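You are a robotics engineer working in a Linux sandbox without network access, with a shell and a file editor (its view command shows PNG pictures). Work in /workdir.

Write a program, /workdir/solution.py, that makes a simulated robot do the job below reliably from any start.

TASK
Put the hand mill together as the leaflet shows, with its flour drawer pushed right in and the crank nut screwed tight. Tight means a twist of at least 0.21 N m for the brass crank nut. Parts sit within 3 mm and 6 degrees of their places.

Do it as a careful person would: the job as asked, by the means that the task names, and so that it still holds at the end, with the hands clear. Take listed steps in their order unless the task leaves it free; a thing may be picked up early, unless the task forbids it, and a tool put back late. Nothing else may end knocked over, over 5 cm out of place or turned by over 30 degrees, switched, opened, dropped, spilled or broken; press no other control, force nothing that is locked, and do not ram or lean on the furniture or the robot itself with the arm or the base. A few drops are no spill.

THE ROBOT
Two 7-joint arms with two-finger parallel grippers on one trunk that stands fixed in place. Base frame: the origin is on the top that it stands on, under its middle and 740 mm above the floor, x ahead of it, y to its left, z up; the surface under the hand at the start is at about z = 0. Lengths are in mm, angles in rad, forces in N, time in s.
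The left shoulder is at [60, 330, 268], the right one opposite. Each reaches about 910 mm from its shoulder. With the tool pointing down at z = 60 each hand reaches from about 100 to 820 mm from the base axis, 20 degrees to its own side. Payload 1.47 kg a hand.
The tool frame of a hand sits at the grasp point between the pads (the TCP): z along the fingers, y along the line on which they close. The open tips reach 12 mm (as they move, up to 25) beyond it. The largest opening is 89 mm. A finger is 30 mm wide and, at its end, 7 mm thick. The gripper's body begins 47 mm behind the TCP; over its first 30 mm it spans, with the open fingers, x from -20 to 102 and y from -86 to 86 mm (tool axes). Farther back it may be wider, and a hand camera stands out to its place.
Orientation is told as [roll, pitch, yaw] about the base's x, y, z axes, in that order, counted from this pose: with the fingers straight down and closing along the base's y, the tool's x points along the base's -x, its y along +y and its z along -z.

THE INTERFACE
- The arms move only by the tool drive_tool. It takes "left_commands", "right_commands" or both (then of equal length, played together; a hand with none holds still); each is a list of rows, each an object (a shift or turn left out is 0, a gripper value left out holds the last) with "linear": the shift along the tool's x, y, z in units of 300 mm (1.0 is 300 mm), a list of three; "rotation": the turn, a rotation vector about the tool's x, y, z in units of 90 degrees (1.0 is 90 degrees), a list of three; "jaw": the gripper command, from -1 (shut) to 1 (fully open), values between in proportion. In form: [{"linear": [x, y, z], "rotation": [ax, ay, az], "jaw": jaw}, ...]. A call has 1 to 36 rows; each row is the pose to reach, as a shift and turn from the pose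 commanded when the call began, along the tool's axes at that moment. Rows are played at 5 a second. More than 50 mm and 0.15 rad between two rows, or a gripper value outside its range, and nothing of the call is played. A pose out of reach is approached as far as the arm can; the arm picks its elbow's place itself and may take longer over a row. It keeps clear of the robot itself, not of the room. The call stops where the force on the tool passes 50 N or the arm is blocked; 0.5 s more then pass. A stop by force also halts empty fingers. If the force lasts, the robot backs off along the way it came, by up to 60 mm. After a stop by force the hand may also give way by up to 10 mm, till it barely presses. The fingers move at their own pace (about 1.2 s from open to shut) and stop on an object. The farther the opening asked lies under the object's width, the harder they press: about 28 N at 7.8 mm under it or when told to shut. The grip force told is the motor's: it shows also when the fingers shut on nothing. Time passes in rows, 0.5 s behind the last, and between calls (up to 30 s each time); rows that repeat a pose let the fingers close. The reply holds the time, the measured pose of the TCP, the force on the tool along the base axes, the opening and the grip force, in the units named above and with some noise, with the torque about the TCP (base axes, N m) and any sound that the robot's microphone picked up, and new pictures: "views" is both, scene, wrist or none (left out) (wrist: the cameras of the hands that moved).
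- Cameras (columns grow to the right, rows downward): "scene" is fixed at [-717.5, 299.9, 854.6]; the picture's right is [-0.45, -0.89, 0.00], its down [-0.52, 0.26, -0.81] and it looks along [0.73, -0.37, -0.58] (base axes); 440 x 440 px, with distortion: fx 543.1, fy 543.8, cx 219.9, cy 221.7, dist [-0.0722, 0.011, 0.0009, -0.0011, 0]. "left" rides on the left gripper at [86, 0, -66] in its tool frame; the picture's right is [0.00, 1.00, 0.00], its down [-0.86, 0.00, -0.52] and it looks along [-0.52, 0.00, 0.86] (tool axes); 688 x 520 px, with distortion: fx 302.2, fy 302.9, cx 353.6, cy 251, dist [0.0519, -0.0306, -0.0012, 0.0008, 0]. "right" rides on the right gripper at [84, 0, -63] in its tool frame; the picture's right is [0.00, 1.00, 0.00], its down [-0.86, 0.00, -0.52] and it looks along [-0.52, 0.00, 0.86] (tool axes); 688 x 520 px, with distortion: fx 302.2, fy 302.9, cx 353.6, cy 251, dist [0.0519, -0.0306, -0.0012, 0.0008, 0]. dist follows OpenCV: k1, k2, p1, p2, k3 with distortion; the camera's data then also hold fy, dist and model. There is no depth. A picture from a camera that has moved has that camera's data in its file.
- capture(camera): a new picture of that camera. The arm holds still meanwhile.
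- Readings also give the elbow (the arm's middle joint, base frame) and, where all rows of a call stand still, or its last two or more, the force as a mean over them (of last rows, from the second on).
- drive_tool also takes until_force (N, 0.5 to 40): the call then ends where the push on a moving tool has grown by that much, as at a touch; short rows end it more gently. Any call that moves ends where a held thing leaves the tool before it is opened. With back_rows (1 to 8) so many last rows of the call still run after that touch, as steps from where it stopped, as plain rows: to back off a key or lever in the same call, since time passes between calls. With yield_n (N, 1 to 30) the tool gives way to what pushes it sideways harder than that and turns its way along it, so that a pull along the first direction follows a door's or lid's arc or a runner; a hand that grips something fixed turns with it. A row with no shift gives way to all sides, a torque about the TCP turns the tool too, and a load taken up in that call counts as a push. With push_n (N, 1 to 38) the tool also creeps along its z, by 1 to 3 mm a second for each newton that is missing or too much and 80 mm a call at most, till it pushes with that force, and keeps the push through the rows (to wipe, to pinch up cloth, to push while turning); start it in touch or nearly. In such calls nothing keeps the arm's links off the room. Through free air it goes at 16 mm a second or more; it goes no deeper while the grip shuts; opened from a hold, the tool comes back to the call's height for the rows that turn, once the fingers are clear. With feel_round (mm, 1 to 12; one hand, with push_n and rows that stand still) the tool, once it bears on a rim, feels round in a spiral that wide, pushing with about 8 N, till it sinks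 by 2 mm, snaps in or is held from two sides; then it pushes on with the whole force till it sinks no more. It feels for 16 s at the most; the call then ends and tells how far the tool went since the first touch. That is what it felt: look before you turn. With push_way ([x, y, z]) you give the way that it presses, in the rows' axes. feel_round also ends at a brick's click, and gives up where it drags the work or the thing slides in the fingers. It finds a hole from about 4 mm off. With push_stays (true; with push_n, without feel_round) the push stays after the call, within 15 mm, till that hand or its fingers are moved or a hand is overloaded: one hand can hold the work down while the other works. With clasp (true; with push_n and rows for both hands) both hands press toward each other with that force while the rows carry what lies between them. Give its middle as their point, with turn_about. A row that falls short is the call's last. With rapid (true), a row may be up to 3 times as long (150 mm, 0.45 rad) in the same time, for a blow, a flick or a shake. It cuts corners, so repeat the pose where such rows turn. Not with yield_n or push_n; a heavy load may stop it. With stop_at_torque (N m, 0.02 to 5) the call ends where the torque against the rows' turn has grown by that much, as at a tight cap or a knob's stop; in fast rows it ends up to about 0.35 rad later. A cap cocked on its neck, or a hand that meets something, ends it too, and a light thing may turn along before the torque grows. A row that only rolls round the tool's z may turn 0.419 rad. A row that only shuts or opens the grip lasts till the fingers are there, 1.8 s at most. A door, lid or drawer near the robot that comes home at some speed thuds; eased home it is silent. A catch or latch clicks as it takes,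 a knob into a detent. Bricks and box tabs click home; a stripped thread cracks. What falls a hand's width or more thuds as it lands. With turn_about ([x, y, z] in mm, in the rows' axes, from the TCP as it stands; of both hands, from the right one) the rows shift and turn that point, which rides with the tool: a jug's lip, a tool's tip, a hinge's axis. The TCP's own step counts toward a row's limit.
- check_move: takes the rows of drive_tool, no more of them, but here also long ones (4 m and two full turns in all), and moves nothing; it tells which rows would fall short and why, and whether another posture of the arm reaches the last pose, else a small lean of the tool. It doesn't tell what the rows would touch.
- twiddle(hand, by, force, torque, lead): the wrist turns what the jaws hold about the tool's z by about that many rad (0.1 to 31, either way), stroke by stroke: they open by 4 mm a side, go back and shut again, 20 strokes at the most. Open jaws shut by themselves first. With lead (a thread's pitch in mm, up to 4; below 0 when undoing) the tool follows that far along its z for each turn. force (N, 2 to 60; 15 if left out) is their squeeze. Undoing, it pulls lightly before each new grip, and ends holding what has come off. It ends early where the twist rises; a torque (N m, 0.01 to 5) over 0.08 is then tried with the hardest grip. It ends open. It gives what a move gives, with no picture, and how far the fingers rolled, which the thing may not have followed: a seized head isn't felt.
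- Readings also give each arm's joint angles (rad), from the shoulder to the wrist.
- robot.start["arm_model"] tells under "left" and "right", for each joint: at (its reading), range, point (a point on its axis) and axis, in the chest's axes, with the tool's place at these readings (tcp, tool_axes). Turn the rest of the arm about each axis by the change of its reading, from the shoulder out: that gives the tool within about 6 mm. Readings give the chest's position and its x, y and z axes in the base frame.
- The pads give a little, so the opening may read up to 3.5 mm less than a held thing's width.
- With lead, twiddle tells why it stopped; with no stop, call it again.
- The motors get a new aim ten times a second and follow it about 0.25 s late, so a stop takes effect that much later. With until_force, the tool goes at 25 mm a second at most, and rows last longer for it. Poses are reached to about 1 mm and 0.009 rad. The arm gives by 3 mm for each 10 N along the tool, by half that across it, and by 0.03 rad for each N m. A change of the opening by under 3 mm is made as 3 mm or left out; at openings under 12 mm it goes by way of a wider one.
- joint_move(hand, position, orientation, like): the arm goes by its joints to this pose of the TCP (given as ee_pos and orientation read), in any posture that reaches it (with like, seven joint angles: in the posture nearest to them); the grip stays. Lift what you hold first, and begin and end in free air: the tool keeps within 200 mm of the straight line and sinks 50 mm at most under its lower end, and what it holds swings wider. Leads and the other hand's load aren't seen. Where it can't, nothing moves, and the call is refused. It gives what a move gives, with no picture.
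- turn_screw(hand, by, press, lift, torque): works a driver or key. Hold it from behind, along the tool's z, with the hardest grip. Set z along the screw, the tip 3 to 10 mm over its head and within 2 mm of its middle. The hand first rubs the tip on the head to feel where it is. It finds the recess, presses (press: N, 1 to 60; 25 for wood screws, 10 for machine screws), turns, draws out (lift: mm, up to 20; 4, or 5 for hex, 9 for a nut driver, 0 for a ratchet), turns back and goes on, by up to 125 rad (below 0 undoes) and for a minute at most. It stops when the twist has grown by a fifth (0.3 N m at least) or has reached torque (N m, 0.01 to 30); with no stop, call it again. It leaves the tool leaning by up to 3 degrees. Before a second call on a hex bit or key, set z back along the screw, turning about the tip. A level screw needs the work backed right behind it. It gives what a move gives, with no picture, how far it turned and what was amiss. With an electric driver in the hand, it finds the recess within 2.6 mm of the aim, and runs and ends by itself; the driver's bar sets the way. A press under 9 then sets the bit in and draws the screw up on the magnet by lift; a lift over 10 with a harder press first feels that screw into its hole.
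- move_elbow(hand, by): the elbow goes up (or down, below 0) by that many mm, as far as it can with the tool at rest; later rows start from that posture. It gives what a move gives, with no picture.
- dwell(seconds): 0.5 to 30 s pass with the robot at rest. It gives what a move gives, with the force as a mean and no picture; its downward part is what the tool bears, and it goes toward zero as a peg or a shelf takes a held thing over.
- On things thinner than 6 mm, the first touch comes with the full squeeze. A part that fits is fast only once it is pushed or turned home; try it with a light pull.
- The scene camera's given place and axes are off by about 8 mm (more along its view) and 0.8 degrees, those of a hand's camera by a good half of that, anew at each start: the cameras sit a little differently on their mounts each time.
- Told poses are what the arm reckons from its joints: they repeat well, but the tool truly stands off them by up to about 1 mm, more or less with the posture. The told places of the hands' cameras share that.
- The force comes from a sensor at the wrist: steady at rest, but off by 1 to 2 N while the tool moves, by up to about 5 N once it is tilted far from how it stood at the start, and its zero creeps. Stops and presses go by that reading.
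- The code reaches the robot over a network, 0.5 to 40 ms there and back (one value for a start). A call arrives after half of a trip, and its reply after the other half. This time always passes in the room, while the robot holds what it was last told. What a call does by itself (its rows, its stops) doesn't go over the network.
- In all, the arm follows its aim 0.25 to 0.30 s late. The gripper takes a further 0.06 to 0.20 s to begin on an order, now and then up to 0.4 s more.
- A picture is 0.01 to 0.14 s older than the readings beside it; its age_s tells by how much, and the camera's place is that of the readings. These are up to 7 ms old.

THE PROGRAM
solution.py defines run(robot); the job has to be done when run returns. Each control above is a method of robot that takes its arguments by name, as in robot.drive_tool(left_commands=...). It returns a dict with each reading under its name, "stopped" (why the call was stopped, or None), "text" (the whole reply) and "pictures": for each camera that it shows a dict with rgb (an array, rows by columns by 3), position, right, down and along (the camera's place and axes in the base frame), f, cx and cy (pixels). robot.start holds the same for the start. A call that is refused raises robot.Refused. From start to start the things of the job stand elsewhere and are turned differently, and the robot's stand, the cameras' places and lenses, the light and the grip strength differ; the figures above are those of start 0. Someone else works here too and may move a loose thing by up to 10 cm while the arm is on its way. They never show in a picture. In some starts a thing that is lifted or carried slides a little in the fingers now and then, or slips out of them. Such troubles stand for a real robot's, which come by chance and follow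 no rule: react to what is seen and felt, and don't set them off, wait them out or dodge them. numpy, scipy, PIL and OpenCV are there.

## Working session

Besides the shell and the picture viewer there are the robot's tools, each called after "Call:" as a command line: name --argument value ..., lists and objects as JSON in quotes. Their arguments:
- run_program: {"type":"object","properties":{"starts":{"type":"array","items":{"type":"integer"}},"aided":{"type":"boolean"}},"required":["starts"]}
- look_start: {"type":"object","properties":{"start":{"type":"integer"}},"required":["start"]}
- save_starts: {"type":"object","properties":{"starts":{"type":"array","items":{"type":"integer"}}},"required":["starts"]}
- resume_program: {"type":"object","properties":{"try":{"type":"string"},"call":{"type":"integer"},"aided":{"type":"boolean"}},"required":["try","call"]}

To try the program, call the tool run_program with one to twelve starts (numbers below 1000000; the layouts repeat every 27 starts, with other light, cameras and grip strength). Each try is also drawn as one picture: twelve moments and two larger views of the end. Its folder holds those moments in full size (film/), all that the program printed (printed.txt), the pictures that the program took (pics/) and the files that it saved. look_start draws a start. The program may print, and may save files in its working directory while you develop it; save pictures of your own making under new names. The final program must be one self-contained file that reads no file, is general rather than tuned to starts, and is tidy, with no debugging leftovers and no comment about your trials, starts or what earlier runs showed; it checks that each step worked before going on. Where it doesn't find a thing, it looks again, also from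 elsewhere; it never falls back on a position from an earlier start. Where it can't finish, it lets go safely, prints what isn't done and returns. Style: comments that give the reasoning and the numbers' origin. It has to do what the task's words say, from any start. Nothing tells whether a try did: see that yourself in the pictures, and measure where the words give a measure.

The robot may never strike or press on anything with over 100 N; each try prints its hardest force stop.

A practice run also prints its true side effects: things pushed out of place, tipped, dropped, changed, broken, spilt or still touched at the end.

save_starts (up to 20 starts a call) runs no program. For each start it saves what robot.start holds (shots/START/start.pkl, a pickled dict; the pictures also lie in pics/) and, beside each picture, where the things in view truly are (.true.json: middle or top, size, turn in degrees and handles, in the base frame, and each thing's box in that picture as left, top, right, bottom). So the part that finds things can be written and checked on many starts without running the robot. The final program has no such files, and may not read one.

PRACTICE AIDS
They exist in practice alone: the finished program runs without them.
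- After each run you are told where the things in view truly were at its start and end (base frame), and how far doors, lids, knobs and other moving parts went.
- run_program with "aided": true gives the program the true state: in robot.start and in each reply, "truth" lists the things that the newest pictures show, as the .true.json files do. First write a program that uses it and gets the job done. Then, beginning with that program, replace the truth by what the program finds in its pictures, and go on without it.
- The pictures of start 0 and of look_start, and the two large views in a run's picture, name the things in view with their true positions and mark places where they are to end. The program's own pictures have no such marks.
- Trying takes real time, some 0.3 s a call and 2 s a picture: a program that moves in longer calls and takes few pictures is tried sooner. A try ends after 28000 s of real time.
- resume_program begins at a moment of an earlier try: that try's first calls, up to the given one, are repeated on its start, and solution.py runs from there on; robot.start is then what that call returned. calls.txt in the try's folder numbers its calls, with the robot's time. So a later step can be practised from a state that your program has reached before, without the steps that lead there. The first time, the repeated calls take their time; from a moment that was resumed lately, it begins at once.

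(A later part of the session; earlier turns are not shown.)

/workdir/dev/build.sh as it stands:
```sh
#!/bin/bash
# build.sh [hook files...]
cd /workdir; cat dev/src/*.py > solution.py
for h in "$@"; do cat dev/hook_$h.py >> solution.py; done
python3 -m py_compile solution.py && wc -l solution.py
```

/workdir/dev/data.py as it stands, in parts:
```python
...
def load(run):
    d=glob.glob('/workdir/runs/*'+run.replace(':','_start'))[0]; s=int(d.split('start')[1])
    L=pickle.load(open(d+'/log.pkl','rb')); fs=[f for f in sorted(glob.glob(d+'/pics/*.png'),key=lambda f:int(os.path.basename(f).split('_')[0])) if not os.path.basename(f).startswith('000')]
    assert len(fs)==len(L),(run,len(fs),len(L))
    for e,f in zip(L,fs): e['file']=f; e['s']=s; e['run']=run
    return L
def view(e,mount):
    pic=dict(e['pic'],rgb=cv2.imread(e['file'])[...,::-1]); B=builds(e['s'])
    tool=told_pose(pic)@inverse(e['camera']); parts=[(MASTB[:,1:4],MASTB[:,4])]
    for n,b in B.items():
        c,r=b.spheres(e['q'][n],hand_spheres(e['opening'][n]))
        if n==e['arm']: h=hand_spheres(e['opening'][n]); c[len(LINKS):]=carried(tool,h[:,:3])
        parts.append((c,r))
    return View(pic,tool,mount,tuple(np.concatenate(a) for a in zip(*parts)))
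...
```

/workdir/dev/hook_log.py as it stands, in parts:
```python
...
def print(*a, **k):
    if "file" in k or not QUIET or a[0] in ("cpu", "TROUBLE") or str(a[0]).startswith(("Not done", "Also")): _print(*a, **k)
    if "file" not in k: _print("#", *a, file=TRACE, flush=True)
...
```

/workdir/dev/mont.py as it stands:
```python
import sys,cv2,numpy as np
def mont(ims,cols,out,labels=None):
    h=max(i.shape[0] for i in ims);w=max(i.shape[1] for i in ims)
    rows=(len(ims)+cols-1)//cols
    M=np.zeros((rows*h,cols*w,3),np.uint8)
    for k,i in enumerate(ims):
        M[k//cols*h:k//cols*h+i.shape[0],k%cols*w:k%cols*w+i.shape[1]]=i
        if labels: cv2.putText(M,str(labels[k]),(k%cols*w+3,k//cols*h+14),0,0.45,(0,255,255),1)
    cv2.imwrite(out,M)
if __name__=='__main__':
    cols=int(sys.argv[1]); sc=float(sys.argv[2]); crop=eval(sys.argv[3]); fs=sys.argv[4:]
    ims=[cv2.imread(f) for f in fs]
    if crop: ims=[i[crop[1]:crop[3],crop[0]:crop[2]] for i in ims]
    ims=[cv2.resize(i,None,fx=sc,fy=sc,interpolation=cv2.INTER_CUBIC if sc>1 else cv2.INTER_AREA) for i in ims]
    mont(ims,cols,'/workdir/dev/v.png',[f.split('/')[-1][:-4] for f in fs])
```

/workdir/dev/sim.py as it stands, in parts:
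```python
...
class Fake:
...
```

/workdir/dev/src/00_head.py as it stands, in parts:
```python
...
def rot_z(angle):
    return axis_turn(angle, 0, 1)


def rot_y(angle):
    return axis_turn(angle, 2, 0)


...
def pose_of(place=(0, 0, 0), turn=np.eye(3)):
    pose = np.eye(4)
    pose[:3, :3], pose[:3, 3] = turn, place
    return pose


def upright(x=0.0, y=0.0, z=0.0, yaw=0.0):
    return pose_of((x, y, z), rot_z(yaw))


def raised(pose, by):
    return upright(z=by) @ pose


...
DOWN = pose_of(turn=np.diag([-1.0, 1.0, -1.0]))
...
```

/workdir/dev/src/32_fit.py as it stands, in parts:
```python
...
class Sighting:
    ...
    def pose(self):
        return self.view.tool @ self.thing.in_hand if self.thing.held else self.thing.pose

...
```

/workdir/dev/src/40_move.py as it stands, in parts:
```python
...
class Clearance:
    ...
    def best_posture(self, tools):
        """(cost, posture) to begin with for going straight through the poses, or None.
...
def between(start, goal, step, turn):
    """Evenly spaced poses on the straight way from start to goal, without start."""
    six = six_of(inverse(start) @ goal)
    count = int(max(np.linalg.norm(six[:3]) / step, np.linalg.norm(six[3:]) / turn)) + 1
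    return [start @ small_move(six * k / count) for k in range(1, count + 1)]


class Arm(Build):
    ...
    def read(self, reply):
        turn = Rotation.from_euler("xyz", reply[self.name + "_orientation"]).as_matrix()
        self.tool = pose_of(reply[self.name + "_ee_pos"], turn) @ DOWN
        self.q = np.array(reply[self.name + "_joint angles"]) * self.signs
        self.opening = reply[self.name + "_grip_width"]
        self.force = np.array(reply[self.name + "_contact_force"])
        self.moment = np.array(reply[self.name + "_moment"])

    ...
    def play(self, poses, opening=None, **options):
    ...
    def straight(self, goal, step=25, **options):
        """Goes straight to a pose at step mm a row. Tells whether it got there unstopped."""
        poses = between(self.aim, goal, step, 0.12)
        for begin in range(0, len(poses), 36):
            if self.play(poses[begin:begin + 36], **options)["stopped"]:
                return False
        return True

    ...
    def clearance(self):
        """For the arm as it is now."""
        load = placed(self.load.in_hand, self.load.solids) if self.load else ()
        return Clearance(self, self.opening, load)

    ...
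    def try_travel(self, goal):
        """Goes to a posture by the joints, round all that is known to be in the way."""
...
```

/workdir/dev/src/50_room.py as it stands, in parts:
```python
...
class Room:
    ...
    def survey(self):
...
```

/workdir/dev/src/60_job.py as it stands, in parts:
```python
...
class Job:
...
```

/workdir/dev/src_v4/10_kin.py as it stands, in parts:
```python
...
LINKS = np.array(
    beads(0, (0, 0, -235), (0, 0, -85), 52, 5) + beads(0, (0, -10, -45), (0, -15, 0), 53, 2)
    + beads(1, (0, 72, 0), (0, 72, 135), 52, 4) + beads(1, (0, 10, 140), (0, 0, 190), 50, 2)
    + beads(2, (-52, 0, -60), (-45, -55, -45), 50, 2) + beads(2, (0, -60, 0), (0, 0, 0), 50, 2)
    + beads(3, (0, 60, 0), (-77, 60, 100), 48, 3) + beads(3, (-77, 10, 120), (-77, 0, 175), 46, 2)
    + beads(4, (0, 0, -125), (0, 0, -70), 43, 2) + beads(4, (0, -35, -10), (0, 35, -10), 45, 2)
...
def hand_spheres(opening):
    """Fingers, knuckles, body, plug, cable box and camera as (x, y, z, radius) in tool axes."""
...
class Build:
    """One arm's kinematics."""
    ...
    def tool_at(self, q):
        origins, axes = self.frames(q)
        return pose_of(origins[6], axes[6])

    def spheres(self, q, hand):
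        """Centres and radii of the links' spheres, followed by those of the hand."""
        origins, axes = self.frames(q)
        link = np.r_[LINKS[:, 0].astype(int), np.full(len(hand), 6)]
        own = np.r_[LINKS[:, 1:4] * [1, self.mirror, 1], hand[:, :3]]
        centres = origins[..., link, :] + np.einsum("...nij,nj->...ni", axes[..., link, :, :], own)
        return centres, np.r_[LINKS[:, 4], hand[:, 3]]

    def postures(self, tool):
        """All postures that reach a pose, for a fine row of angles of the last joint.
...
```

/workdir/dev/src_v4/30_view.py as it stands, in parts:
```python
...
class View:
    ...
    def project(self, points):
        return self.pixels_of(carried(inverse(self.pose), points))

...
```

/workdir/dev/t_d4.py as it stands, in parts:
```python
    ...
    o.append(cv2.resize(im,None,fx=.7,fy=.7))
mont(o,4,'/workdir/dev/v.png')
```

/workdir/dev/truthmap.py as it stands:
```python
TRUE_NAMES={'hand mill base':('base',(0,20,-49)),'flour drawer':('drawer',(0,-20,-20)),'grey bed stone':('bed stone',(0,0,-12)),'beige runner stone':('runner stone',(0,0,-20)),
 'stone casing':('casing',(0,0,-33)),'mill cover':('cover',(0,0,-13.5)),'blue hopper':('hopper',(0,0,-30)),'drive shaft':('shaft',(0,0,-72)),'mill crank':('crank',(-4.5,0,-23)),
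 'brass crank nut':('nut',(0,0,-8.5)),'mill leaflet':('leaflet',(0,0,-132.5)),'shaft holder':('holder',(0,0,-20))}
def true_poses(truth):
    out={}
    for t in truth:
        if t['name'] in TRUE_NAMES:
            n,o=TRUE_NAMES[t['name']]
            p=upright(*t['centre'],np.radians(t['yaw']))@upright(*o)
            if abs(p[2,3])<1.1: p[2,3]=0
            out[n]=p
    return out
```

```bash
cd /workdir; cat dev/sim.py; cat dev/lg.py; cat dev/common.py | head -80
```

```text
"""Offline run of the whole job with perfect sight and a kinematic robot: tests the planning only."""
from data import *
import common, traceback
G=common.__dict__
QUIET=True
_p=print
def pr(*a,**k):
    if not QUIET or a[0]=='TROUBLE' or str(a[0]).startswith(('Not','Also')): _p('   ',*a,**k)
G['print']=pr
SURVEYS={0:'019:0',1:'019:1',3:'019:3',4:'019:4',6:'019:6',8:'019:8',11:'019:11',12:'019:12',15:'019:15',2:'012:2',5:'012:5',7:'018:7',9:'012:9',10:'014:10',13:'018:13',16:'014:16',14:'020:14'}
try: SURVEYS.update(eval(open('/workdir/dev/surveys.txt').read()))
except FileNotFoundError: pass
def table_of(s):
    f=f'/tmp/table{s}.npy'
    if os.path.exists(f): return np.load(f)
    if s not in SURVEYS: return None
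    es=[x for x in load(SURVEYS[s]) if x['where']=='look_round'][:8]; t=seen_table([view(e,es[-1]['mount']*0) for e in es]); np.save(f,t); return t
class Fake:
    class Refused(Exception): pass
    def __init__(s,start):
        s.start=start; s.B={n:Build(n,start) for n in('left','right')}; s.n=0
        s.q={n:np.array(start[n+'_joint angles'])*s.B[n].signs for n in s.B}; s.w={n:88.8 for n in s.B}; s.carried=[]
    def reply(s,**k):
        r={'stopped':None}; s.n+=1
        for n,b in s.B.items():
            t=b.tool_at(s.q[n]); r.update({n+'_ee_pos':t[:3,3],n+'_orientation':Rotation.from_matrix((t@DOWN)[:3,:3]).as_euler('xyz'),n+'_joint angles':s.q[n]*b.signs,n+'_grip_width':s.w[n],n+'_contact_force':[0,0,0],n+'_moment':[0,0,0]})
        r.update(k); return r
    def joint_move(s,hand,position,orientation,like):
        s.q[hand]=np.array(like)*s.B[hand].signs; a=s.arm(hand)
        if a.load: s.carried.append((a.load.name,(s.B[hand].tool_at(s.q[hand])@a.load.in_hand)[:3,3]))
        return s.reply()
    def arm(s,n): return [a for a in s.job.room.arms if a.name==n][0]
    def ik(s,n,goal):
        b=s.B[n]; q=s.q[n].copy()
        for _ in range(12):
            t=b.tool_at(q); e=six_of(inverse(t)@goal)*[1,1,1,200,200,200]
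            if np.abs(e).max()<0.01: break
            J=np.array([six_of(inverse(t)@b.tool_at(q+1e-5*d))*[1,1,1,200,200,200]/1e-5 for d in np.eye(7)]).T
            W=np.diag(np.clip(b.room_to_limits(q)/0.15,0.02,1))
            q=np.clip(q+W@J.T@np.linalg.solve(J@W@J.T+np.eye(6),e),b.low,b.high)
        s.q[n]=q
    def drive_tool(s,**k):
        n='left' if 'left_commands' in k else 'right'; a=s.arm(n); rows=k[n+'_commands']; aim=a.aim; who=sys._getframe(3).f_code.co_name
        for row in rows:
            s.ik(n,aim@small_move(np.r_[np.array(row['linear'])*300,np.array(row['rotation'])*np.pi/2]))
            if 'jaw' in row: s.w[n]=(row['jaw']+1)/2*OPEN if row['jaw']>-1 or sys._getframe(4).f_code.co_name=='tighten' else a.hold.width
        if 'stop_at_torque' in k:
            c=s.job.things['crank']
            if k['stop_at_torque']>0.21: return s.reply(stopped='torque')
            c.pose=c.pose@upright(yaw=-np.linalg.norm(rows[-1]['rotation'])*np.pi/2)
        return s.reply()
    def twiddle(s,hand,by,**k): return s.reply(**{'fingers rolled':by})
def truth_poses(s):
    TP=true_poses(list(truth_of(s).values()))
    if s in SURVEYS: TP={**true_poses(list([x for x in load(SURVEYS[s]) if x['where']=='look_round'][7]['all_truth'].values())),**TP}
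    if 'holder' not in TP and 'shaft' in TP: TP['holder']=raised(TP['shaft'],-8)
    return TP
def setup(s,seed=None):
    st=pickle.load(open(f'/workdir/shots/{s}/start.pkl','rb')); rb=Fake(st); TP=truth_poses(s); tab=table_of(s)
    G['seen_table']=_seen
    if tab is None: tab=np.array([p[:2,3]+d for p in TP.values() for d in ((80,0),(-80,0),(0,80),(0,-80))])
    job=rb.job=Job(rb); room=job.room; first_table=room.table
    G['seen_table']=lambda v: np.r_[first_table,tab]
    def find(things,views,near=(),toppled=False):
        for t in things:
            if t.pose is None and t.name in TP: t.pose=TP[t.name]
    room.find=find; room.calibrate=lambda r:None; room.guesses=lambda *a:[]; room.chart=lambda *a:None
    room.measure=lambda *a,**k:1.0; room.sightings=lambda *a:[]
    job.find_crank_turn=lambda v:1
    return job,rb,TP
_seen=seen_table
G['calibrate_by_fingers']=lambda v:None
Arm.look=lambda self:None
if __name__=='__main__':
    args=[a for a in sys.argv[1:] if a!='-v']; QUIET='-v' not in sys.argv
    for a in args:
        s,_,seed=a.partition('.'); s=int(s); t=time.time(); job,rb,TP=setup(s)
        if len(TP)<11: _p(s,'truth lacks',set(mill_things())-set(TP))
        if seed:
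            rng=np.random.default_rng(int(seed)); persist=job.persist
            def persist2(step):
                th=job.things[step.name]
                if step.name!='shaft':
                    for _ in range(50):
                        p=upright(*rng.normal(0,55,2))@th.pose@upright(yaw=rng.uniform(-.5,.5)); pts=carried(p,outline_points(th.solids)); e=job.room.table_edges
                        feet=[drum(70,0,100,*a.shoulder[:2]) for a in job.room.arms]
                        if Solids(MAST+feet+job.room.standing_solids([th])).distance(pts).min()>10 and (pts[:,:2]@e[:,:2].T+e[:,2]).max()<0: th.pose=p; break
                persist(step)
            job.persist=persist2
        try: job.run()
        except Exception: traceback.print_exc()
        _p(a,'calls',rb.n,round(time.time()-t),'s',flush=True)
import pickle,sys,glob
run=glob.glob("/workdir/runs/*"+sys.argv[1].replace(":","_start"))[0]
L=pickle.load(open(run+'/log.pkl','rb')); last={}
for e in L:
    ch=[]
    for t in e['truth'] or []:
        v=(t['centre'],t['yaw'],t['tilt'])
        if last.get(t['name'],v)!=v: ch.append(f"{t['name']} {v}")
        last[t['name']]=v
    if ch or len(sys.argv)>2: print(e['call'],e['arm'],e['where'],e['tool'][:3,3].round(),*ch)
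import sys,glob,pickle,json,time,os; sys.path.insert(0,'/workdir/dev')
exec(''.join(open(f).read() for f in sorted(glob.glob('/workdir/dev/src/*.py'))))
from mont import mont
np.set_printoptions(suppress=True,linewidth=200,precision=2)
class FakeRobot:
    def __init__(s,start): s.start=start
def truth_of(s):
    T={}
    for c in ('scene','left','right'):
        for t in json.load(open(f'/workdir/shots/{s%27}/pics/000_{c}.true.json'))['things']: T[t['name']]=t
    return T
def tool_of(d,n): return pose_of(d[n+'_ee_pos'],Rotation.from_euler('xyz',d[n+'_orientation']).as_matrix())@DOWN
def view_of(d,mounts,n=None,bare=False):
    n=n or list(d['pictures'])[0]
    tool=tool_of(d,n); h=hand_spheres(d[n+'_grip_width'])
    if bare: h=h[:0]
    return View(d['pictures'][n],tool,mounts[n],(carried(tool,h[:,:3]),h[:,3]))
def draw(sightings,scale=3,pad=25,gain=1.0):
    v=sightings[0].view
    px=np.concatenate([s.expected(s.pose)[0] for s in sightings if len(s.edges)] or [np.array([[344,260.]])])
    x0,y0=np.maximum(px.min(0)-pad,0).astype(int); x1,y1=(px.max(0)+pad).astype(int)
    im=np.clip(v.rgb[y0:y1,x0:x1,::-1]*gain,0,255).astype(np.uint8)
    if scale>20: scale=scale/max(im.shape[:2])
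    im=cv2.resize(im,None,fx=scale,fy=scale,interpolation=cv2.INTER_CUBIC)
    for s in sightings:
        if not len(s.edges): continue
        p,_=s.expected(s.pose)
        ok=(np.abs(s.misses()[0])<1)&(s.weight>0.1) if hasattr(s,'found') else np.zeros(len(p),bool)
        for q,o in zip(p,ok):
            cv2.circle(im,tuple((((q-[x0,y0]+0.5)*scale-0.5)*16).round().astype(int)),20,(0,255,0) if o else (255,0,255),-1,cv2.LINE_AA,4)
    return im
def finger_fit(views):
    import copy
    v=copy.copy(views[0]); v.smooth=np.max([w.smooth for w in views],0); v.rgb=v.smooth; v.sight=np.full_like(v.sight,1e4)
    f=open_fingers(); s=Sighting(v,f)
    q=fit([s],{f:RIGID},reaches=(40,25,12,6,3),calibrate=True)
    return s,q
def rectify(v,pose,z,half,res=0.2,cx=0,cy=0,grid=10,gain=1):
    xs=np.arange(-half,half,res)
    P=grid_points(xs+cx,xs+cy,z).transpose(1,0,2)[::-1]
    im=np.clip(v.sample(v.rgb,v.project(carried(pose,P)))[...,::-1]*gain,0,255).astype(np.uint8).copy()
    for g in np.arange(-200,201,grid):
        i=int(round((g-cx+half)/res)); j=len(xs)-1-int(round((g-cy+half)/res))
        for gy in np.arange(-200,201,grid):
            jj=len(xs)-1-int(round((gy-cy+half)/res))
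            cv2.circle(im,(i,jj),1,(0,0,255) if g and gy else (255,255,0),-1)
    return im
_init=Thing.__init__
def _init2(self,name,solids,edges,*a,**k):
    _init(self,name,solids,edges,*a,**k); self.groups=[len(e) for e in edges]
    self.edges=np.c_[self.edges,np.repeat(np.arange(len(edges)),self.groups)]
Thing.__init__=_init2
exec(open('/workdir/dev/truthmap.py').read())
def dims(sightings,quiet=False):
    """per edge group: shift along out and along z that best explains the misses; applied"""
    th=sightings[0].thing; rows=[]
    for s in sightings:
        if not len(s.edges): continue
        m,J,_=s.misses(); rows.append(np.c_[s.edges[:,11],m,(J[:,:3]*s.edges[:,3:6]).sum(1),J[:,2],s.weight])
    rows=np.concatenate(rows); out=[]
    for g in range(len(th.groups)):
        r=rows[rows[:,0]==g]
        if len(r)<4: out.append((g,0,0,0,0,0,0)); continue
        x=np.zeros(2)
        for sc in (2,1,.7,.5):
            w=r[:,4]/(1+((r[:,1]+r[:,2:4]@x)/sc)**2)**2
            H=r[:,2:4].T*w@r[:,2:4]+np.eye(2)*0.3
            x=-np.linalg.solve(H,r[:,2:4].T*w@r[:,1])
        res=r[:,1]+r[:,2:4]@x
        k=th.edges[:,11]==g; th.edges[k,:3]+=th.edges[k,3:6]*x[0]+[0,0,x[1]]
        out.append((g,len(r),np.mean((np.abs(res)<1)&(r[:,4]>.1)),np.median(np.abs(res)),*np.sqrt(np.diag(np.linalg.inv(H)))*.5,0))
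    return out
def report(th,orig,out):
    for g,n,ok,med,s1,s2,_ in out:
        k=np.flatnonzero(th.edges[:,11]==g)[0]; e=th.edges[k]; d=e[:3]-orig[k,:3]
        print(f'   {th.name} g{g} at {e[:3].round(2)} out {e[3:6].round(0)} d_out {d[:2]@e[3:5]:+.2f}±{s1:.2f} dz {d[2]:+.2f}±{s2:.2f} n={n} ok={ok:.2f} med={med:.2f}')
```

```bash
cd /workdir; grep -l "robot's body" runs/*/trace.txt; grep -h -o "'[a-z]* hand out of reach[^}]*" runs/*/trace.txt | sed -E 's/[0-9.]+/N/g' | sort | uniq -c; grep -h REFUSED runs/*/trace.txt runs/*/printed.txt | cut -c1-250 | sort | uniq -c | head -20
```

```text
runs/015_start9/trace.txt
runs/022_start17/trace.txt
      1 'left hand out of reach, approached as far as the arm can': 'row N (row N: the arm is stretched; short by N mm and N rad)'
      6 'right hand out of reach, approached as far as the arm can': "row N (row N: the arm would meet the robot's body; short by N mm and N rad)"
      1 #   [108] joint_move REFUSED it found no way there; nothing moved
      1 #   [68] joint_move REFUSED it found no way there; nothing moved
      1 #   [69] joint_move REFUSED it found no way there; nothing moved
      1 #   [70] joint_move REFUSED it found no way there; nothing moved
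```

```bash
cd /workdir; grep -B3 -A2 "robot's body" runs/015_start9/trace.txt | cut -c1-330; cat dev/data.py; cat > dev/t_body.py <<'E'
from data import *
for run,call in (('022:17',53),('022:17',60)):
    L=load(run); e=min(L,key=lambda e:abs(e['call']-call)); st=pickle.load(open('/workdir/shots/17/start.pkl','rb'))
    b=Build('right',st); q=e['q']['right']; t=b.tool_at(q); print(e['call'],e['where'],q,t[:3,3],t[:3,0],t[:3,2],b.shoulder)
    hand=hand_spheres(36)
    for dz in (0,-5,-10,-20,-55):
        o=b.postures(raised(t,dz)); qq=o[cdist([q],o).argmin()]
        c,r=b.spheres(qq,hand); link=np.r_[LINKS[:,0],np.full(len(hand),6)]
        far=np.flatnonzero(link>=4); near=np.flatnonzero(link<=1)
        g=cdist(c[far],c[near])-r[far,None]-r[near]; i,j=np.unravel_index(g.argmin(),g.shape)
        print(dz,qq,round(g.min(),1),link[far[i]],c[far[i]],r[far[i]],link[near[j]],c[near[j]])
    break
E
cd dev; python3 t_body.py
```

```text
   TEXT t: 508.6 | fingers rolled: 18.85 | strokes: 7
259 t=510.1 r play<grip<screw<fit_part 1  aim [ 287.1 -262.3  271.8] off [0. 0. 0.] [0. 0. 0.] F [-0.1 -0.3  0.7] M [0.06 0.01 0.  ] w 28.8  
260 t=513.7 r play<screw<fit_part<attempt 15 {'stop_at_torque': 0.3} aim [ 287.1 -262.3  271.8] off [0.2 0.1 0. ] [ 2. -4.  2.] F [-0.2  0.1  0.3] M [ 0.05 -0.01  0.02] w 28.8  
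262 t=514.8 r play<screw<fit_part<attempt 15 {'stop_at_torque': 0.3} aim [ 287.1 -262.3  271.8] off [0.3 0.1 0. ] [   3.   -5. -448.] F [-0.1  0.2  0.4] M [-0.01  0.    0.02] w 28.8  {'right hand out of reach, approached as far as the arm can': "row 2 (row 2: the arm would meet the robot's body; short by 0.0 mm and 0.052 rad)"}
264 t=516.0 r play<grip<screw<fit_part 1  aim [ 287.  -262.   271.8] off [-0.  -0.   0.1] [0. 0. 0.] F [0.1 0.1 0.4] M [-0.01  0.03  0.  ] w 44.0  
265 t=517.2 l play<straight<go<screw 3  aim [ 239.  -133.5  290.7] off [-0.1  0.1 -0.2] [-0. -0. -2.] F [ 0.6 -0.3 -0.4] M [-0.02 -0.04 -0.03] w 0.0  
from common import *
class FakeRoom: pass
_B={}
def builds(s):
    if s not in _B:
        st=pickle.load(open(f'/workdir/shots/{s%27}/start.pkl','rb')); _B[s]={n:Build(n,st) for n in('left','right')}
    return _B[s]
MASTB=np.array(beads(0, (0, 0, 25), (0, 0, 85), 60, 2) + beads(0, (-5, 0, 110), (-170, 0, 750), 30, 22))
def load(run):
    d=glob.glob('/workdir/runs/*'+run.replace(':','_start'))[0]; s=int(d.split('start')[1])
    L=pickle.load(open(d+'/log.pkl','rb')); fs=[f for f in sorted(glob.glob(d+'/pics/*.png'),key=lambda f:int(os.path.basename(f).split('_')[0])) if not os.path.basename(f).startswith('000')]
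    assert len(fs)==len(L),(run,len(fs),len(L))
    for e,f in zip(L,fs): e['file']=f; e['s']=s; e['run']=run
    return L
def view(e,mount):
    pic=dict(e['pic'],rgb=cv2.imread(e['file'])[...,::-1]); B=builds(e['s'])
    tool=told_pose(pic)@inverse(e['camera']); parts=[(MASTB[:,1:4],MASTB[:,4])]
    for n,b in B.items():
        c,r=b.spheres(e['q'][n],hand_spheres(e['opening'][n]))
        if n==e['arm']: h=hand_spheres(e['opening'][n]); c[len(LINKS):]=carried(tool,h[:,:3])
        parts.append((c,r))
    return View(pic,tool,mount,tuple(np.concatenate(a) for a in zip(*parts)))
def scene_of(e):
    """things at their true poses for this picture; the held one in hand"""
    T=mill_things(); TP=true_poses([t for t in e['all_truth'].values() if t['tilt']<3])
    for n,p in TP.items(): T[n].pose=p
    if e['load']:
        n,ih=e['load']; th=T[n]; ih=ih.copy(); now=true_poses(e['truth']).get(n)
        if now is not None: ih=upright(z=(inverse(e['tool'])@now)[2,3]-ih[2,3])@ih
        th.in_hand=ih; th.pose=None
    return T
def sight(v,T,th):
    oth=[s for o in T.values() if o is not th and (o.pose is not None or o.held) for s in placed(v.tool@o.in_hand if o.held else o.pose,o.solids)]
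    return Sighting(v,th,oth)
53 push_drawer [ 1.76 -0.46 -1.22  2.75  2.61 -1.07  0.3 ] [ 176.   -336.8   112.76] [-0.67 -0.63  0.39] [-0.28 -0.26 -0.92] [  60.1 -329.9  268.1]
0 [ 1.77 -0.47 -1.22  2.75  2.61 -1.07  0.31] 8.1 6.0 [ 139.07 -371.68  229.5 ] 21.0 0.0 [  69.91 -327.97  223.1 ]
-5 [ 1.79 -0.45 -1.25  2.76  2.6  -1.05  0.31] 8.0 6.0 [ 139.07 -371.68  224.5 ] 21.0 0.0 [  69.86 -327.71  223.1 ]
-10 [ 1.82 -0.44 -1.28  2.76  2.6  -1.02  0.31] 8.3 6.0 [ 139.07 -371.68  219.5 ] 21.0 0.0 [  69.79 -327.43  223.1 ]
-20 [ 1.89 -0.42 -1.36  2.76  2.59 -0.98  0.31] 9.8 6.0 [ 139.07 -371.68  209.5 ] 21.0 0.0 [  69.6  -326.79  223.1 ]
-55 [ 2.16 -0.5  -1.62  2.79  2.43 -0.91  0.5 ] 16.4 6.0 [ 137.63 -373.01  156.89] 21.0 0.0 [  60.1 -329.9  145.6]
```

```bash
cd /workdir; cp -r dev/src dev/src_v5; cat > dev/hook_body.py <<'E'


def run(robot):
    import resource
    room = Room(robot); room.unknown = []
    rng = np.random.default_rng(0); out = []
    arm = room.arms[0]
    for k in range(60):
        bearing = rng.uniform(-1.6, 1.2); z = rng.choice([130, 160, 200, 250, 300, 340]); yaw = rng.choice([0, 0, 0.5, -0.5, 1, -1, 1.57, -1.57, 3.14]); lean = rng.choice([0, 0, 0.4, -0.4])
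        place = arm.shoulder * [1, 1, 0] + rot_z(bearing) @ [260, 0, z]
        tool = upright(*place, bearing + yaw) @ DOWN @ pose_of(turn=rot_y(lean))
        plan = arm.clearance().best_posture([tool])
        if not plan or not arm.try_travel(plan[1]): continue
        goal = pose_of(rot_z(bearing) @ [-170, 0, 0]) @ arm.aim
        r = arm.play(between(arm.aim, goal, 10, 0.1))
        why = [v for kk, v in r.items() if "out of reach" in kk]
        c, rad = arm.spheres(arm.q, hand_spheres(arm.opening)); link = np.r_[LINKS[:, 0], np.full(len(rad) - len(LINKS), 6)]
        far = np.flatnonzero(link >= 4); near = np.flatnonzero(link <= 1)
        g = cdist(c[far], c[near]) - rad[far, None] - rad[near]; i, j = np.unravel_index(g.argmin(), g.shape)
        out.append((arm.q, why, r["stopped"], z, yaw, lean))
        print(z, yaw, lean, "gap", round(g.min(), 1), link[far[i]], rad[far[i]], link[near[j]], near[j], (why or [""])[0][13:50], r["stopped"])
        arm.aim = arm.tool
        arm.straight(tool)
        if len(out) >= 36: break
    import pickle; pickle.dump(out, open("body.pkl", "wb"))
E
dev/build.sh body
```

```text
2328 solution.py
```

Call:
run_program --starts '[3]' --aided true

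```text
start 3: the program ran to its end; ended at 351 s after 136 calls; force stops 0; side effects: none; picture: runs/023_start3/film.png
truly, at the start (base frame, mm): hand mill base middle [447.0, -132.0, 49.0], turned -135.0 degrees; flour drawer middle [137.0, -83.0, 20.0], turned -50.0 degrees; grey bed stone middle [424.0, -434.0, 12.0], turned 27.0 degrees; beige runner stone middle [332.0, -374.0, 20.0], turned 31.0 degrees; stone casing middle [336.0, 171.0, 33.0], turned 153.0 degrees; mill cover middle [234.0, -252.0, 14.0], turned -101.0 degrees; blue hopper middle [387.0, -268.0, 30.0], turned -129.0 degrees; drive shaft middle [590.0, -253.0, 80.0], turned -67.0 degrees; mill crank middle [241.0, 88.0, 23.0], turned 138.0 degrees; brass crank nut middle [571.0, -422.0, 9.0], turned 105.0 degrees; mill leaflet middle [617.0, 18.0, 133.0], turned -38.0 degrees; shaft holder middle [590.0, -253.0, 20.0], turned -67.0 degrees
truly, at the end (base frame, mm): hand mill base middle [447.0, -132.0, 49.0], turned -135.0 degrees; flour drawer middle [137.0, -83.0, 20.0], turned -50.0 degrees; grey bed stone middle [424.0, -434.0, 12.0], turned 27.0 degrees; beige runner stone middle [332.0, -374.0, 20.0], turned 31.0 degrees; stone casing middle [336.0, 171.0, 33.0], turned 153.0 degrees; mill cover middle [234.0, -252.0, 14.0], turned -101.0 degrees; blue hopper middle [387.0, -268.0, 30.0], turned -129.0 degrees; drive shaft middle [590.0, -253.0, 80.0], turned -67.0 degrees; mill crank middle [241.0, 88.0, 23.0], turned 138.0 degrees; brass crank nut middle [571.0, -422.0, 9.0], turned 105.0 degrees; mill leaflet middle [617.0, 18.0, 133.0], turned -38.0 degrees; shaft holder middle [590.0, -253.0, 20.0], turned -67.0 degrees
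250 0.5 0.0 gap 6.7 6.0 21.0 0.0 6 5: the arm would meet the robot's bod None
130 0.0 -0.4 gap 5.2 6.0 21.0 0.0 4  the arm would meet the robot's body; None
250 -1.0 -0.4 gap 10.7 6.0 15.0 0.0 6 2: the arm would meet the robot's bod None
300 -1.0 -0.4 gap -2.5 6.0 21.0 1.0 7 7: the arm would meet the robot's bod None
300 0.0 0.0 gap 25.1 6.0 4.0 0.0 6  None
340 1.57 0.4 gap 17.8 6.0 4.0 0.0 6  None
130 -1.57 0.0 gap 9.0 6.0 15.0 0.0 5 1: the arm would meet the robot's bod None
250 1.0 0.0 gap 15.0 6.0 15.0 1.0 7 5: the arm would meet the robot's bod None
130 0.0 0.0 gap -1.8 6.0 21.0 0.0 5 0: the arm would meet the robot's bod None
300 0.5 0.4 gap 22.0 6.0 4.0 0.0 6  None
200 3.14 -0.4 gap 25.9 6.0 22.0 0.0 6  None
340 3.14 0.4 gap 48.5 6.0 4.0 1.0 7  None
300 -0.5 -0.4 gap 0.5 6.0 21.0 1.0 7 7: the arm would meet the robot's bod None
130 -1.57 0.4 gap 16.0 6.0 15.0 0.0 4 2: the arm would meet the robot's bod None
200 1.0 0.4 gap 21.7 6.0 7.0 0.0 5 5: the arm would meet the robot's bod None
340 1.0 0.0 gap 27.7 6.0 4.0 0.0 6  None
160 0.5 0.4 gap 14.6 6.0 21.0 0.0 6 5: the arm would meet the robot's bod None
250 1.57 0.0 gap 12.7 6.0 15.0 0.0 6 4: the arm would meet the robot's bod None
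160 0.5 0.4 gap 14.3 6.0 21.0 0.0 6 5: the arm would meet the robot's bod None
250 -0.5 -0.4 gap 10.4 6.0 21.0 0.0 6 2: the arm would meet the robot's bod None
340 1.57 0.0 gap 19.8 6.0 4.0 0.0 6  None
340 1.0 -0.4 gap 19.0 6.0 4.0 1.0 7  None
300 1.57 0.0 gap 18.2 6.0 7.0 0.0 6 5: the arm would meet the robot's bod None
340 0.0 -0.4 gap 33.8 6.0 21.0 0.0 6  None
130 3.14 0.0 gap 10.8 6.0 22.0 0.0 5 5: the arm would meet the robot's bod None
340 0.0 -0.4 gap 33.2 6.0 21.0 0.0 6  None
340 -1.0 0.0 gap 18.6 6.0 4.0 0.0 6  None
300 3.14 0.0 gap 29.7 6.0 4.0 1.0 7  None
200 0.0 0.0 gap 16.9 6.0 21.0 0.0 6 0: the arm would meet the robot's bod None
340 -1.0 0.0 gap 19.3 6.0 4.0 0.0 6  None
340 0.0 0.0 gap 13.9 6.0 4.0 1.0 7  None
200 1.0 0.0 gap 14.5 6.0 15.0 0.0 6 5: the arm would meet the robot's bod None
250 0.0 0.0 gap 3.8 6.0 21.0 0.0 6 4: the arm would meet the robot's bod None
300 1.57 -0.4 gap 18.7 6.0 7.0 0.0 6 6: the arm would meet the robot's bod None
340 0.0 0.4 gap 46.7 6.0 4.0 0.0 6  None
300 3.14 -0.4 gap 27.0 6.0 4.0 1.0 7  None
```

```bash
cd /workdir; cat > dev/t_24.py <<'E'
import resource, faulthandler; faulthandler.enable()
from data import *
import common
src=open('/workdir/dev/sim.py').read()
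exec(src[src.index('class Fake'):src.index('def truth_poses')])
d='/workdir/runs/022_start24/pics/'
fs=[f for f in sorted(glob.glob(d+'*.png')) if '000_' not in f]
st=pickle.load(open('/workdir/shots/24/start.pkl','rb'))
print(open(fs[0][:-3]+'json').read(), st['pictures']['right'].keys())
def capture(s,camera):
    f=fs.pop(0); j=json.load(open(f[:-3]+'json')); j['rgb']=cv2.imread(f)[...,::-1]; return {'pictures':{camera:j}}
Fake.capture=capture
rb=Fake(st); job=rb.job=Job(rb)
_l=Room.locate
def l(self,thing,*a):
    t=time.time(); _l(self,thing,*a); print(thing.name,None if thing.pose is None else thing.pose[:3,3],round(time.time()-t,1),resource.getrusage(0).ru_maxrss//1000,'MB',flush=True)
Room.locate=l
job.room.survey()
E
cd dev; timeout 300 python3 t_24.py
```

```text
{"position": [221.9, -204.2, 399.9], "right": [0.417, 0.9089, -0.0015], "down": [0.7778, -0.356, 0.518], "along": [0.4702, -0.2172, -0.8554], "f": 302.2, "cx": 353.6, "cy": 251.0, "fy": 302.9, "dist": [0.0519, -0.0306, -0.0012, 0.0008, 0], "model": "radial", "age_s": 0.048} dict_keys(['position', 'right', 'down', 'along', 'f', 'cx', 'cy', 'fy', 'dist', 'model', 'age_s', 'rgb'])
leaflet [619.68  43.86   0.  ] 2.0 526 MB
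base [ 409.9  -151.08    0.  ] 5.7 845 MB
casing [335.25  22.07   0.  ] 0.1 845 MB
hopper [ 652.35 -244.17    0.  ] 0.5 845 MB
holder [ 719.77 -340.78    0.  ] 0.5 845 MB
cover [121.37 151.7    0.  ] 0.3 849 MB
drawer [194.87 -66.69   0.  ] 1.1 890 MB
runner stone [ 273.2  -351.63    0.  ] 0.4 890 MB
bed stone [ 445.13 -477.38    0.  ] 0.3 890 MB
crank [290.55 171.91   0.  ] 1.1 913 MB
nut [ 515.09 -300.73    0.  ] 0.1 913 MB
```

```bash
cd /workdir; for f in runs/*/trace.txt; do grep -H -B1 -E "held thing left" $f | grep -E "held thing left" | sed -E 's/runs.([0-9]+_start[0-9]+).trace.txt:/\1 /; s/ off .* w / w /' | cut -c1-150; grep -h -E "^# (TROUBLE|Trouble).*(slipped|->)" $f | cut -c1-150; done
```

```text
011_start16 145 t=208.2 r play<straight<go<pick 6  aim [431.9 -41.1 114. ] w 0.0 stopped in row 6 (right hand): the held thing left the tool; the comm
011_start16 159 t=224.8 r leg<<genexpr><travel<place 0  aim [287.  -85.7 259.4] w 0.0 stopped (right hand): the held thing left the tool; the commande
014_start10 79 t=141.8 r play<straight<go<pick 11  aim [ 376.1 -311.8  110. ] w 16.4 stopped in row 11 (right hand): the held thing left the tool; the
# TROUBLE runner stone the part slipped out of the fingers
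015_start16 111 t=184.2 l leg<<genexpr><try_travel<bring 0  aim [393.9  48.7 208. ] w 48.1 stopped (left hand): the held thing left the tool; the comm
# TROUBLE casing the part slipped out of the fingers
015_start9 27 t=41.8 l play<straight<go<pick 11  aim [ 197.6 -143.4  110. ] w 40.8 stopped in row 8 (left hand): the held thing left the tool; the com
015_start9 104 t=181.4 l play<straight<go<pick 11  aim [457.7 -94.7 110. ] w 15.7 stopped in row 7 (left hand): the held thing left the tool; the comm
# TROUBLE drawer the part slipped out of the fingers
# TROUBLE runner stone the part slipped out of the fingers
# TROUBLE ->  drawer [ 245. -207.    0.] err (array([0.4, 0.1, 0. ]), 'tilt', 0, 0) call 36
# TROUBLE ->  drawer [235. -16.   0.] err (array([0.2, 1.3, 0. ]), 'tilt', 0, 0) call 37
# TROUBLE ->  drawer [ 232. -281.   23.] err (array([-1.3,  3.4,  8.5]), 'tilt', 2, 0) call 88
# TROUBLE ->  hopper [ 329. -264.    0.] err (array([0.3, 0.6, 0. ]), 'tilt', 0, 0) call 171
# TROUBLE ->  drawer [ 361. -137.   14.] err (array([ 5.8,  1.6, -1.7]), 'tilt', 1, 0) call 61
# TROUBLE ->  drawer [335. -75.  13.] err (array([ 1.3, -5.4, -2.7]), 'tilt', 2, 0) call 60
022_start22 146 t=262.3 r play<straight<go<pick 10  aim [329.7 225.7 110. ] w 5.2 stopped in row 10 (right hand): the held thing left the tool; the co
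022_start22 163 t=296.3 r play<straight<go<pick 10  aim [324.7 230.8 110. ] w 14.3 stopped in row 9 (right hand): the held thing left the tool; the co
022_start22 320 t=575.7 r leg<leg<leg<<genexpr> 0  aim [ 455.4 -258.6  317.1] w 0.0 stopped (right hand): the held thing left the tool; the commanded 
# TROUBLE cover the cover slipped out of the fingers
# TROUBLE ->  cover [325. 231.   0.] err (array([-0.4,  0.7, -0.5]), 'tilt', 0, 0) call 156
# TROUBLE cover the cover slipped out of the fingers
# TROUBLE ->  cover [314. 230.   0.] err (array([-0.3,  1.1, -0.5]), 'tilt', 0, 0) call 173
# TROUBLE ->  cover [234. 269.   0.] err (array([-0.9,  1.1, -0.5]), 'tilt', 0, 0) call 190
# TROUBLE nut the nut slipped out of the fingers
# TROUBLE ->  nut [ 233. -346.    0.] err (array([ 3.8,  1. , -0.5]), 'tilt', 0, 180) call 330
# TROUBLE ->  base [ 349. -138.    0.] err (array([-0.4,  1. ,  0. ]), 'tilt', 0, 0) call 272
```

```bash
cd /workdir; grep -n -B12 -A6 "nut slipped" runs/022_start22/trace.txt | cut -c1-130; cat > dev/t_nut.py <<'E'
from data import *
L=load('022:22'); ims=[]
for e in L:
    t=[t for t in e['truth'] or [] if 'nut' in t['name']]
    if not t or e['call']<300: continue
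    v=view(e,e['mount']); c=np.array(t[0]['centre'],float); d=np.linalg.norm(v.pose[:3,3]-c)
    if d>330: continue
    p=v.project(c[None])[0].astype(int); r=int(302*24/d)
    im=cv2.imread(e['file'])[max(p[1]-r,0):p[1]+r,max(p[0]-r,0):p[0]+r]
    if im.size==0: continue
    im=cv2.resize(im,(240,240),interpolation=cv2.INTER_CUBIC); cv2.putText(im,f"{e['call']} t{t[0]['tilt']} d{d:.0f}",(2,14),0,0.5,(0,0,255)); ims.append(im)
ims=ims[:12]
while len(ims)%4: ims.append(ims[0]*0)
cv2.imwrite('/workdir/dev/v.png',np.vstack([np.hstack(ims[i:i+4]) for i in range(0,len(ims),4)]))
E
cd dev; python3 t_nut.py
```

```text
366-309 t=559.5 r leg<leg<<genexpr><try_travel 0  aim [ 349. -355.  110.] off [ 0.4 -0.5  0.6] [-3. -1.  3.] F [ 0.1 -0.4  0. ] M 
367-#   m measure_standing nut 1.0 [-0.3 -0.2 -0.1] [-0. -0. -0.]
368-311 t=560.7 r play<straight<go<pick 1  aim [ 348.7 -355.2  110. ] off [ 0.6 -0.2  0.5] [-0.  0.  4.] F [ 0.2 -0.3  0.1] M [0.0
369-312 t=565.6 r play<straight<pick<fetch 21 {'until_force': 5.0} aim [ 348.7 -355.2   27.7] off [0.3 0.2 0.3] [ 0. -2.  4.] F [ 
370-313 t=567.2 r play<grip<pick<fetch 1  aim [ 348.7 -355.2   27.7] off [0.3 0.3 0.2] [-0.  0.  4.] F [ 0.2 -0.3  0.4] M [0.06 0.
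371-314 t=570.1 r play<straight<go<pick 11  aim [ 348.7 -355.2  110. ] off [ 0.2 -0.1 -0.4] [-0.  0.  4.] F [ 0.2 -0.2 -0.5] M [0.
372-#   m measure_held nut 0.9 [0.4 0.4 0.6] [ 0. -0. -0.]
373-316 t=571.7 r leg<leg<leg<<genexpr> 0  aim [ 386.3 -344.4  157.6] off [ 0.3 -0.2  0.4] [ 2. -2. -3.] F [ 0.3  0.  -0.7] M [0.0
374-317 t=572.8 r leg<leg<leg<<genexpr> 0  aim [ 416.6 -331.9  207.8] off [ 0.1 -0.2  0.2] [ 0. -0.  1.] F [ 0.1 -0.1 -0.6] M [0.0
375-318 t=573.9 r leg<leg<leg<<genexpr> 0  aim [ 439.8 -318.8  260.5] off [0.7 0.1 0. ] [ 1. -4.  0.] F [ 0.2 -0.1 -0.4] M [0.02 0
376-319 t=575.0 r leg<leg<leg<<genexpr> 0  aim [ 455.6 -305.8  314.9] off [-0.2  0.  -0.2] [ 5. -2.  1.] F [ 0.1  0.1 -0.2] M [0. 
377-320 t=575.7 r leg<leg<leg<<genexpr> 0  aim [ 455.4 -258.6  317.1] off [-9.  46.   5.2] [-25.  18. -69.] F [0.1 0.2 0. ] M [-0.
378:# TROUBLE nut the nut slipped out of the fingers
379-321 t=577.2 r play<grip<recover<_recover2 1  aim [ 455.4 -305.7  314.8] off [-0.   0.1  0. ] [0. 0. 0.] F [0. 0. 0.] M [ 0.01 
380-322 t=579.2 r play<straight<rise<recover 6 {'until_force': 15} aim [ 455.4 -305.7  344.8] off [-0.3  0.   0.2] [ 0.  2. -1.] F
381-323 t=582.7 r leg<look_round<recover<_recover2 0  aim [ 455.2 -305.6  344.8] off [-0.1 -0.3 -0.1] [ 1.  1. -1.] F [ 0.1  0.  -
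382-325 t=585.6 r leg<look_round<recover<_recover2 0  aim [ 455.2 -305.9  345.4] off [-0.   0.   0.6] [-0. -3. -1.] F [ 0.4  0.  -
383-327 t=588.6 r leg<look_round<recover<_recover2 0  aim [ 455.5 -305.6  345.1] off [-0.1  0.2  0.2] [ 3.  1. -0.] F [ 0.2  0.1 -
384-329 t=591.6 r leg<look_round<recover<_recover2 0  aim [ 455.  -305.4  345.1] off [-0.5 -0.1  0.3] [ 2.  3. -1.] F [0.1 0.1 0. 
```

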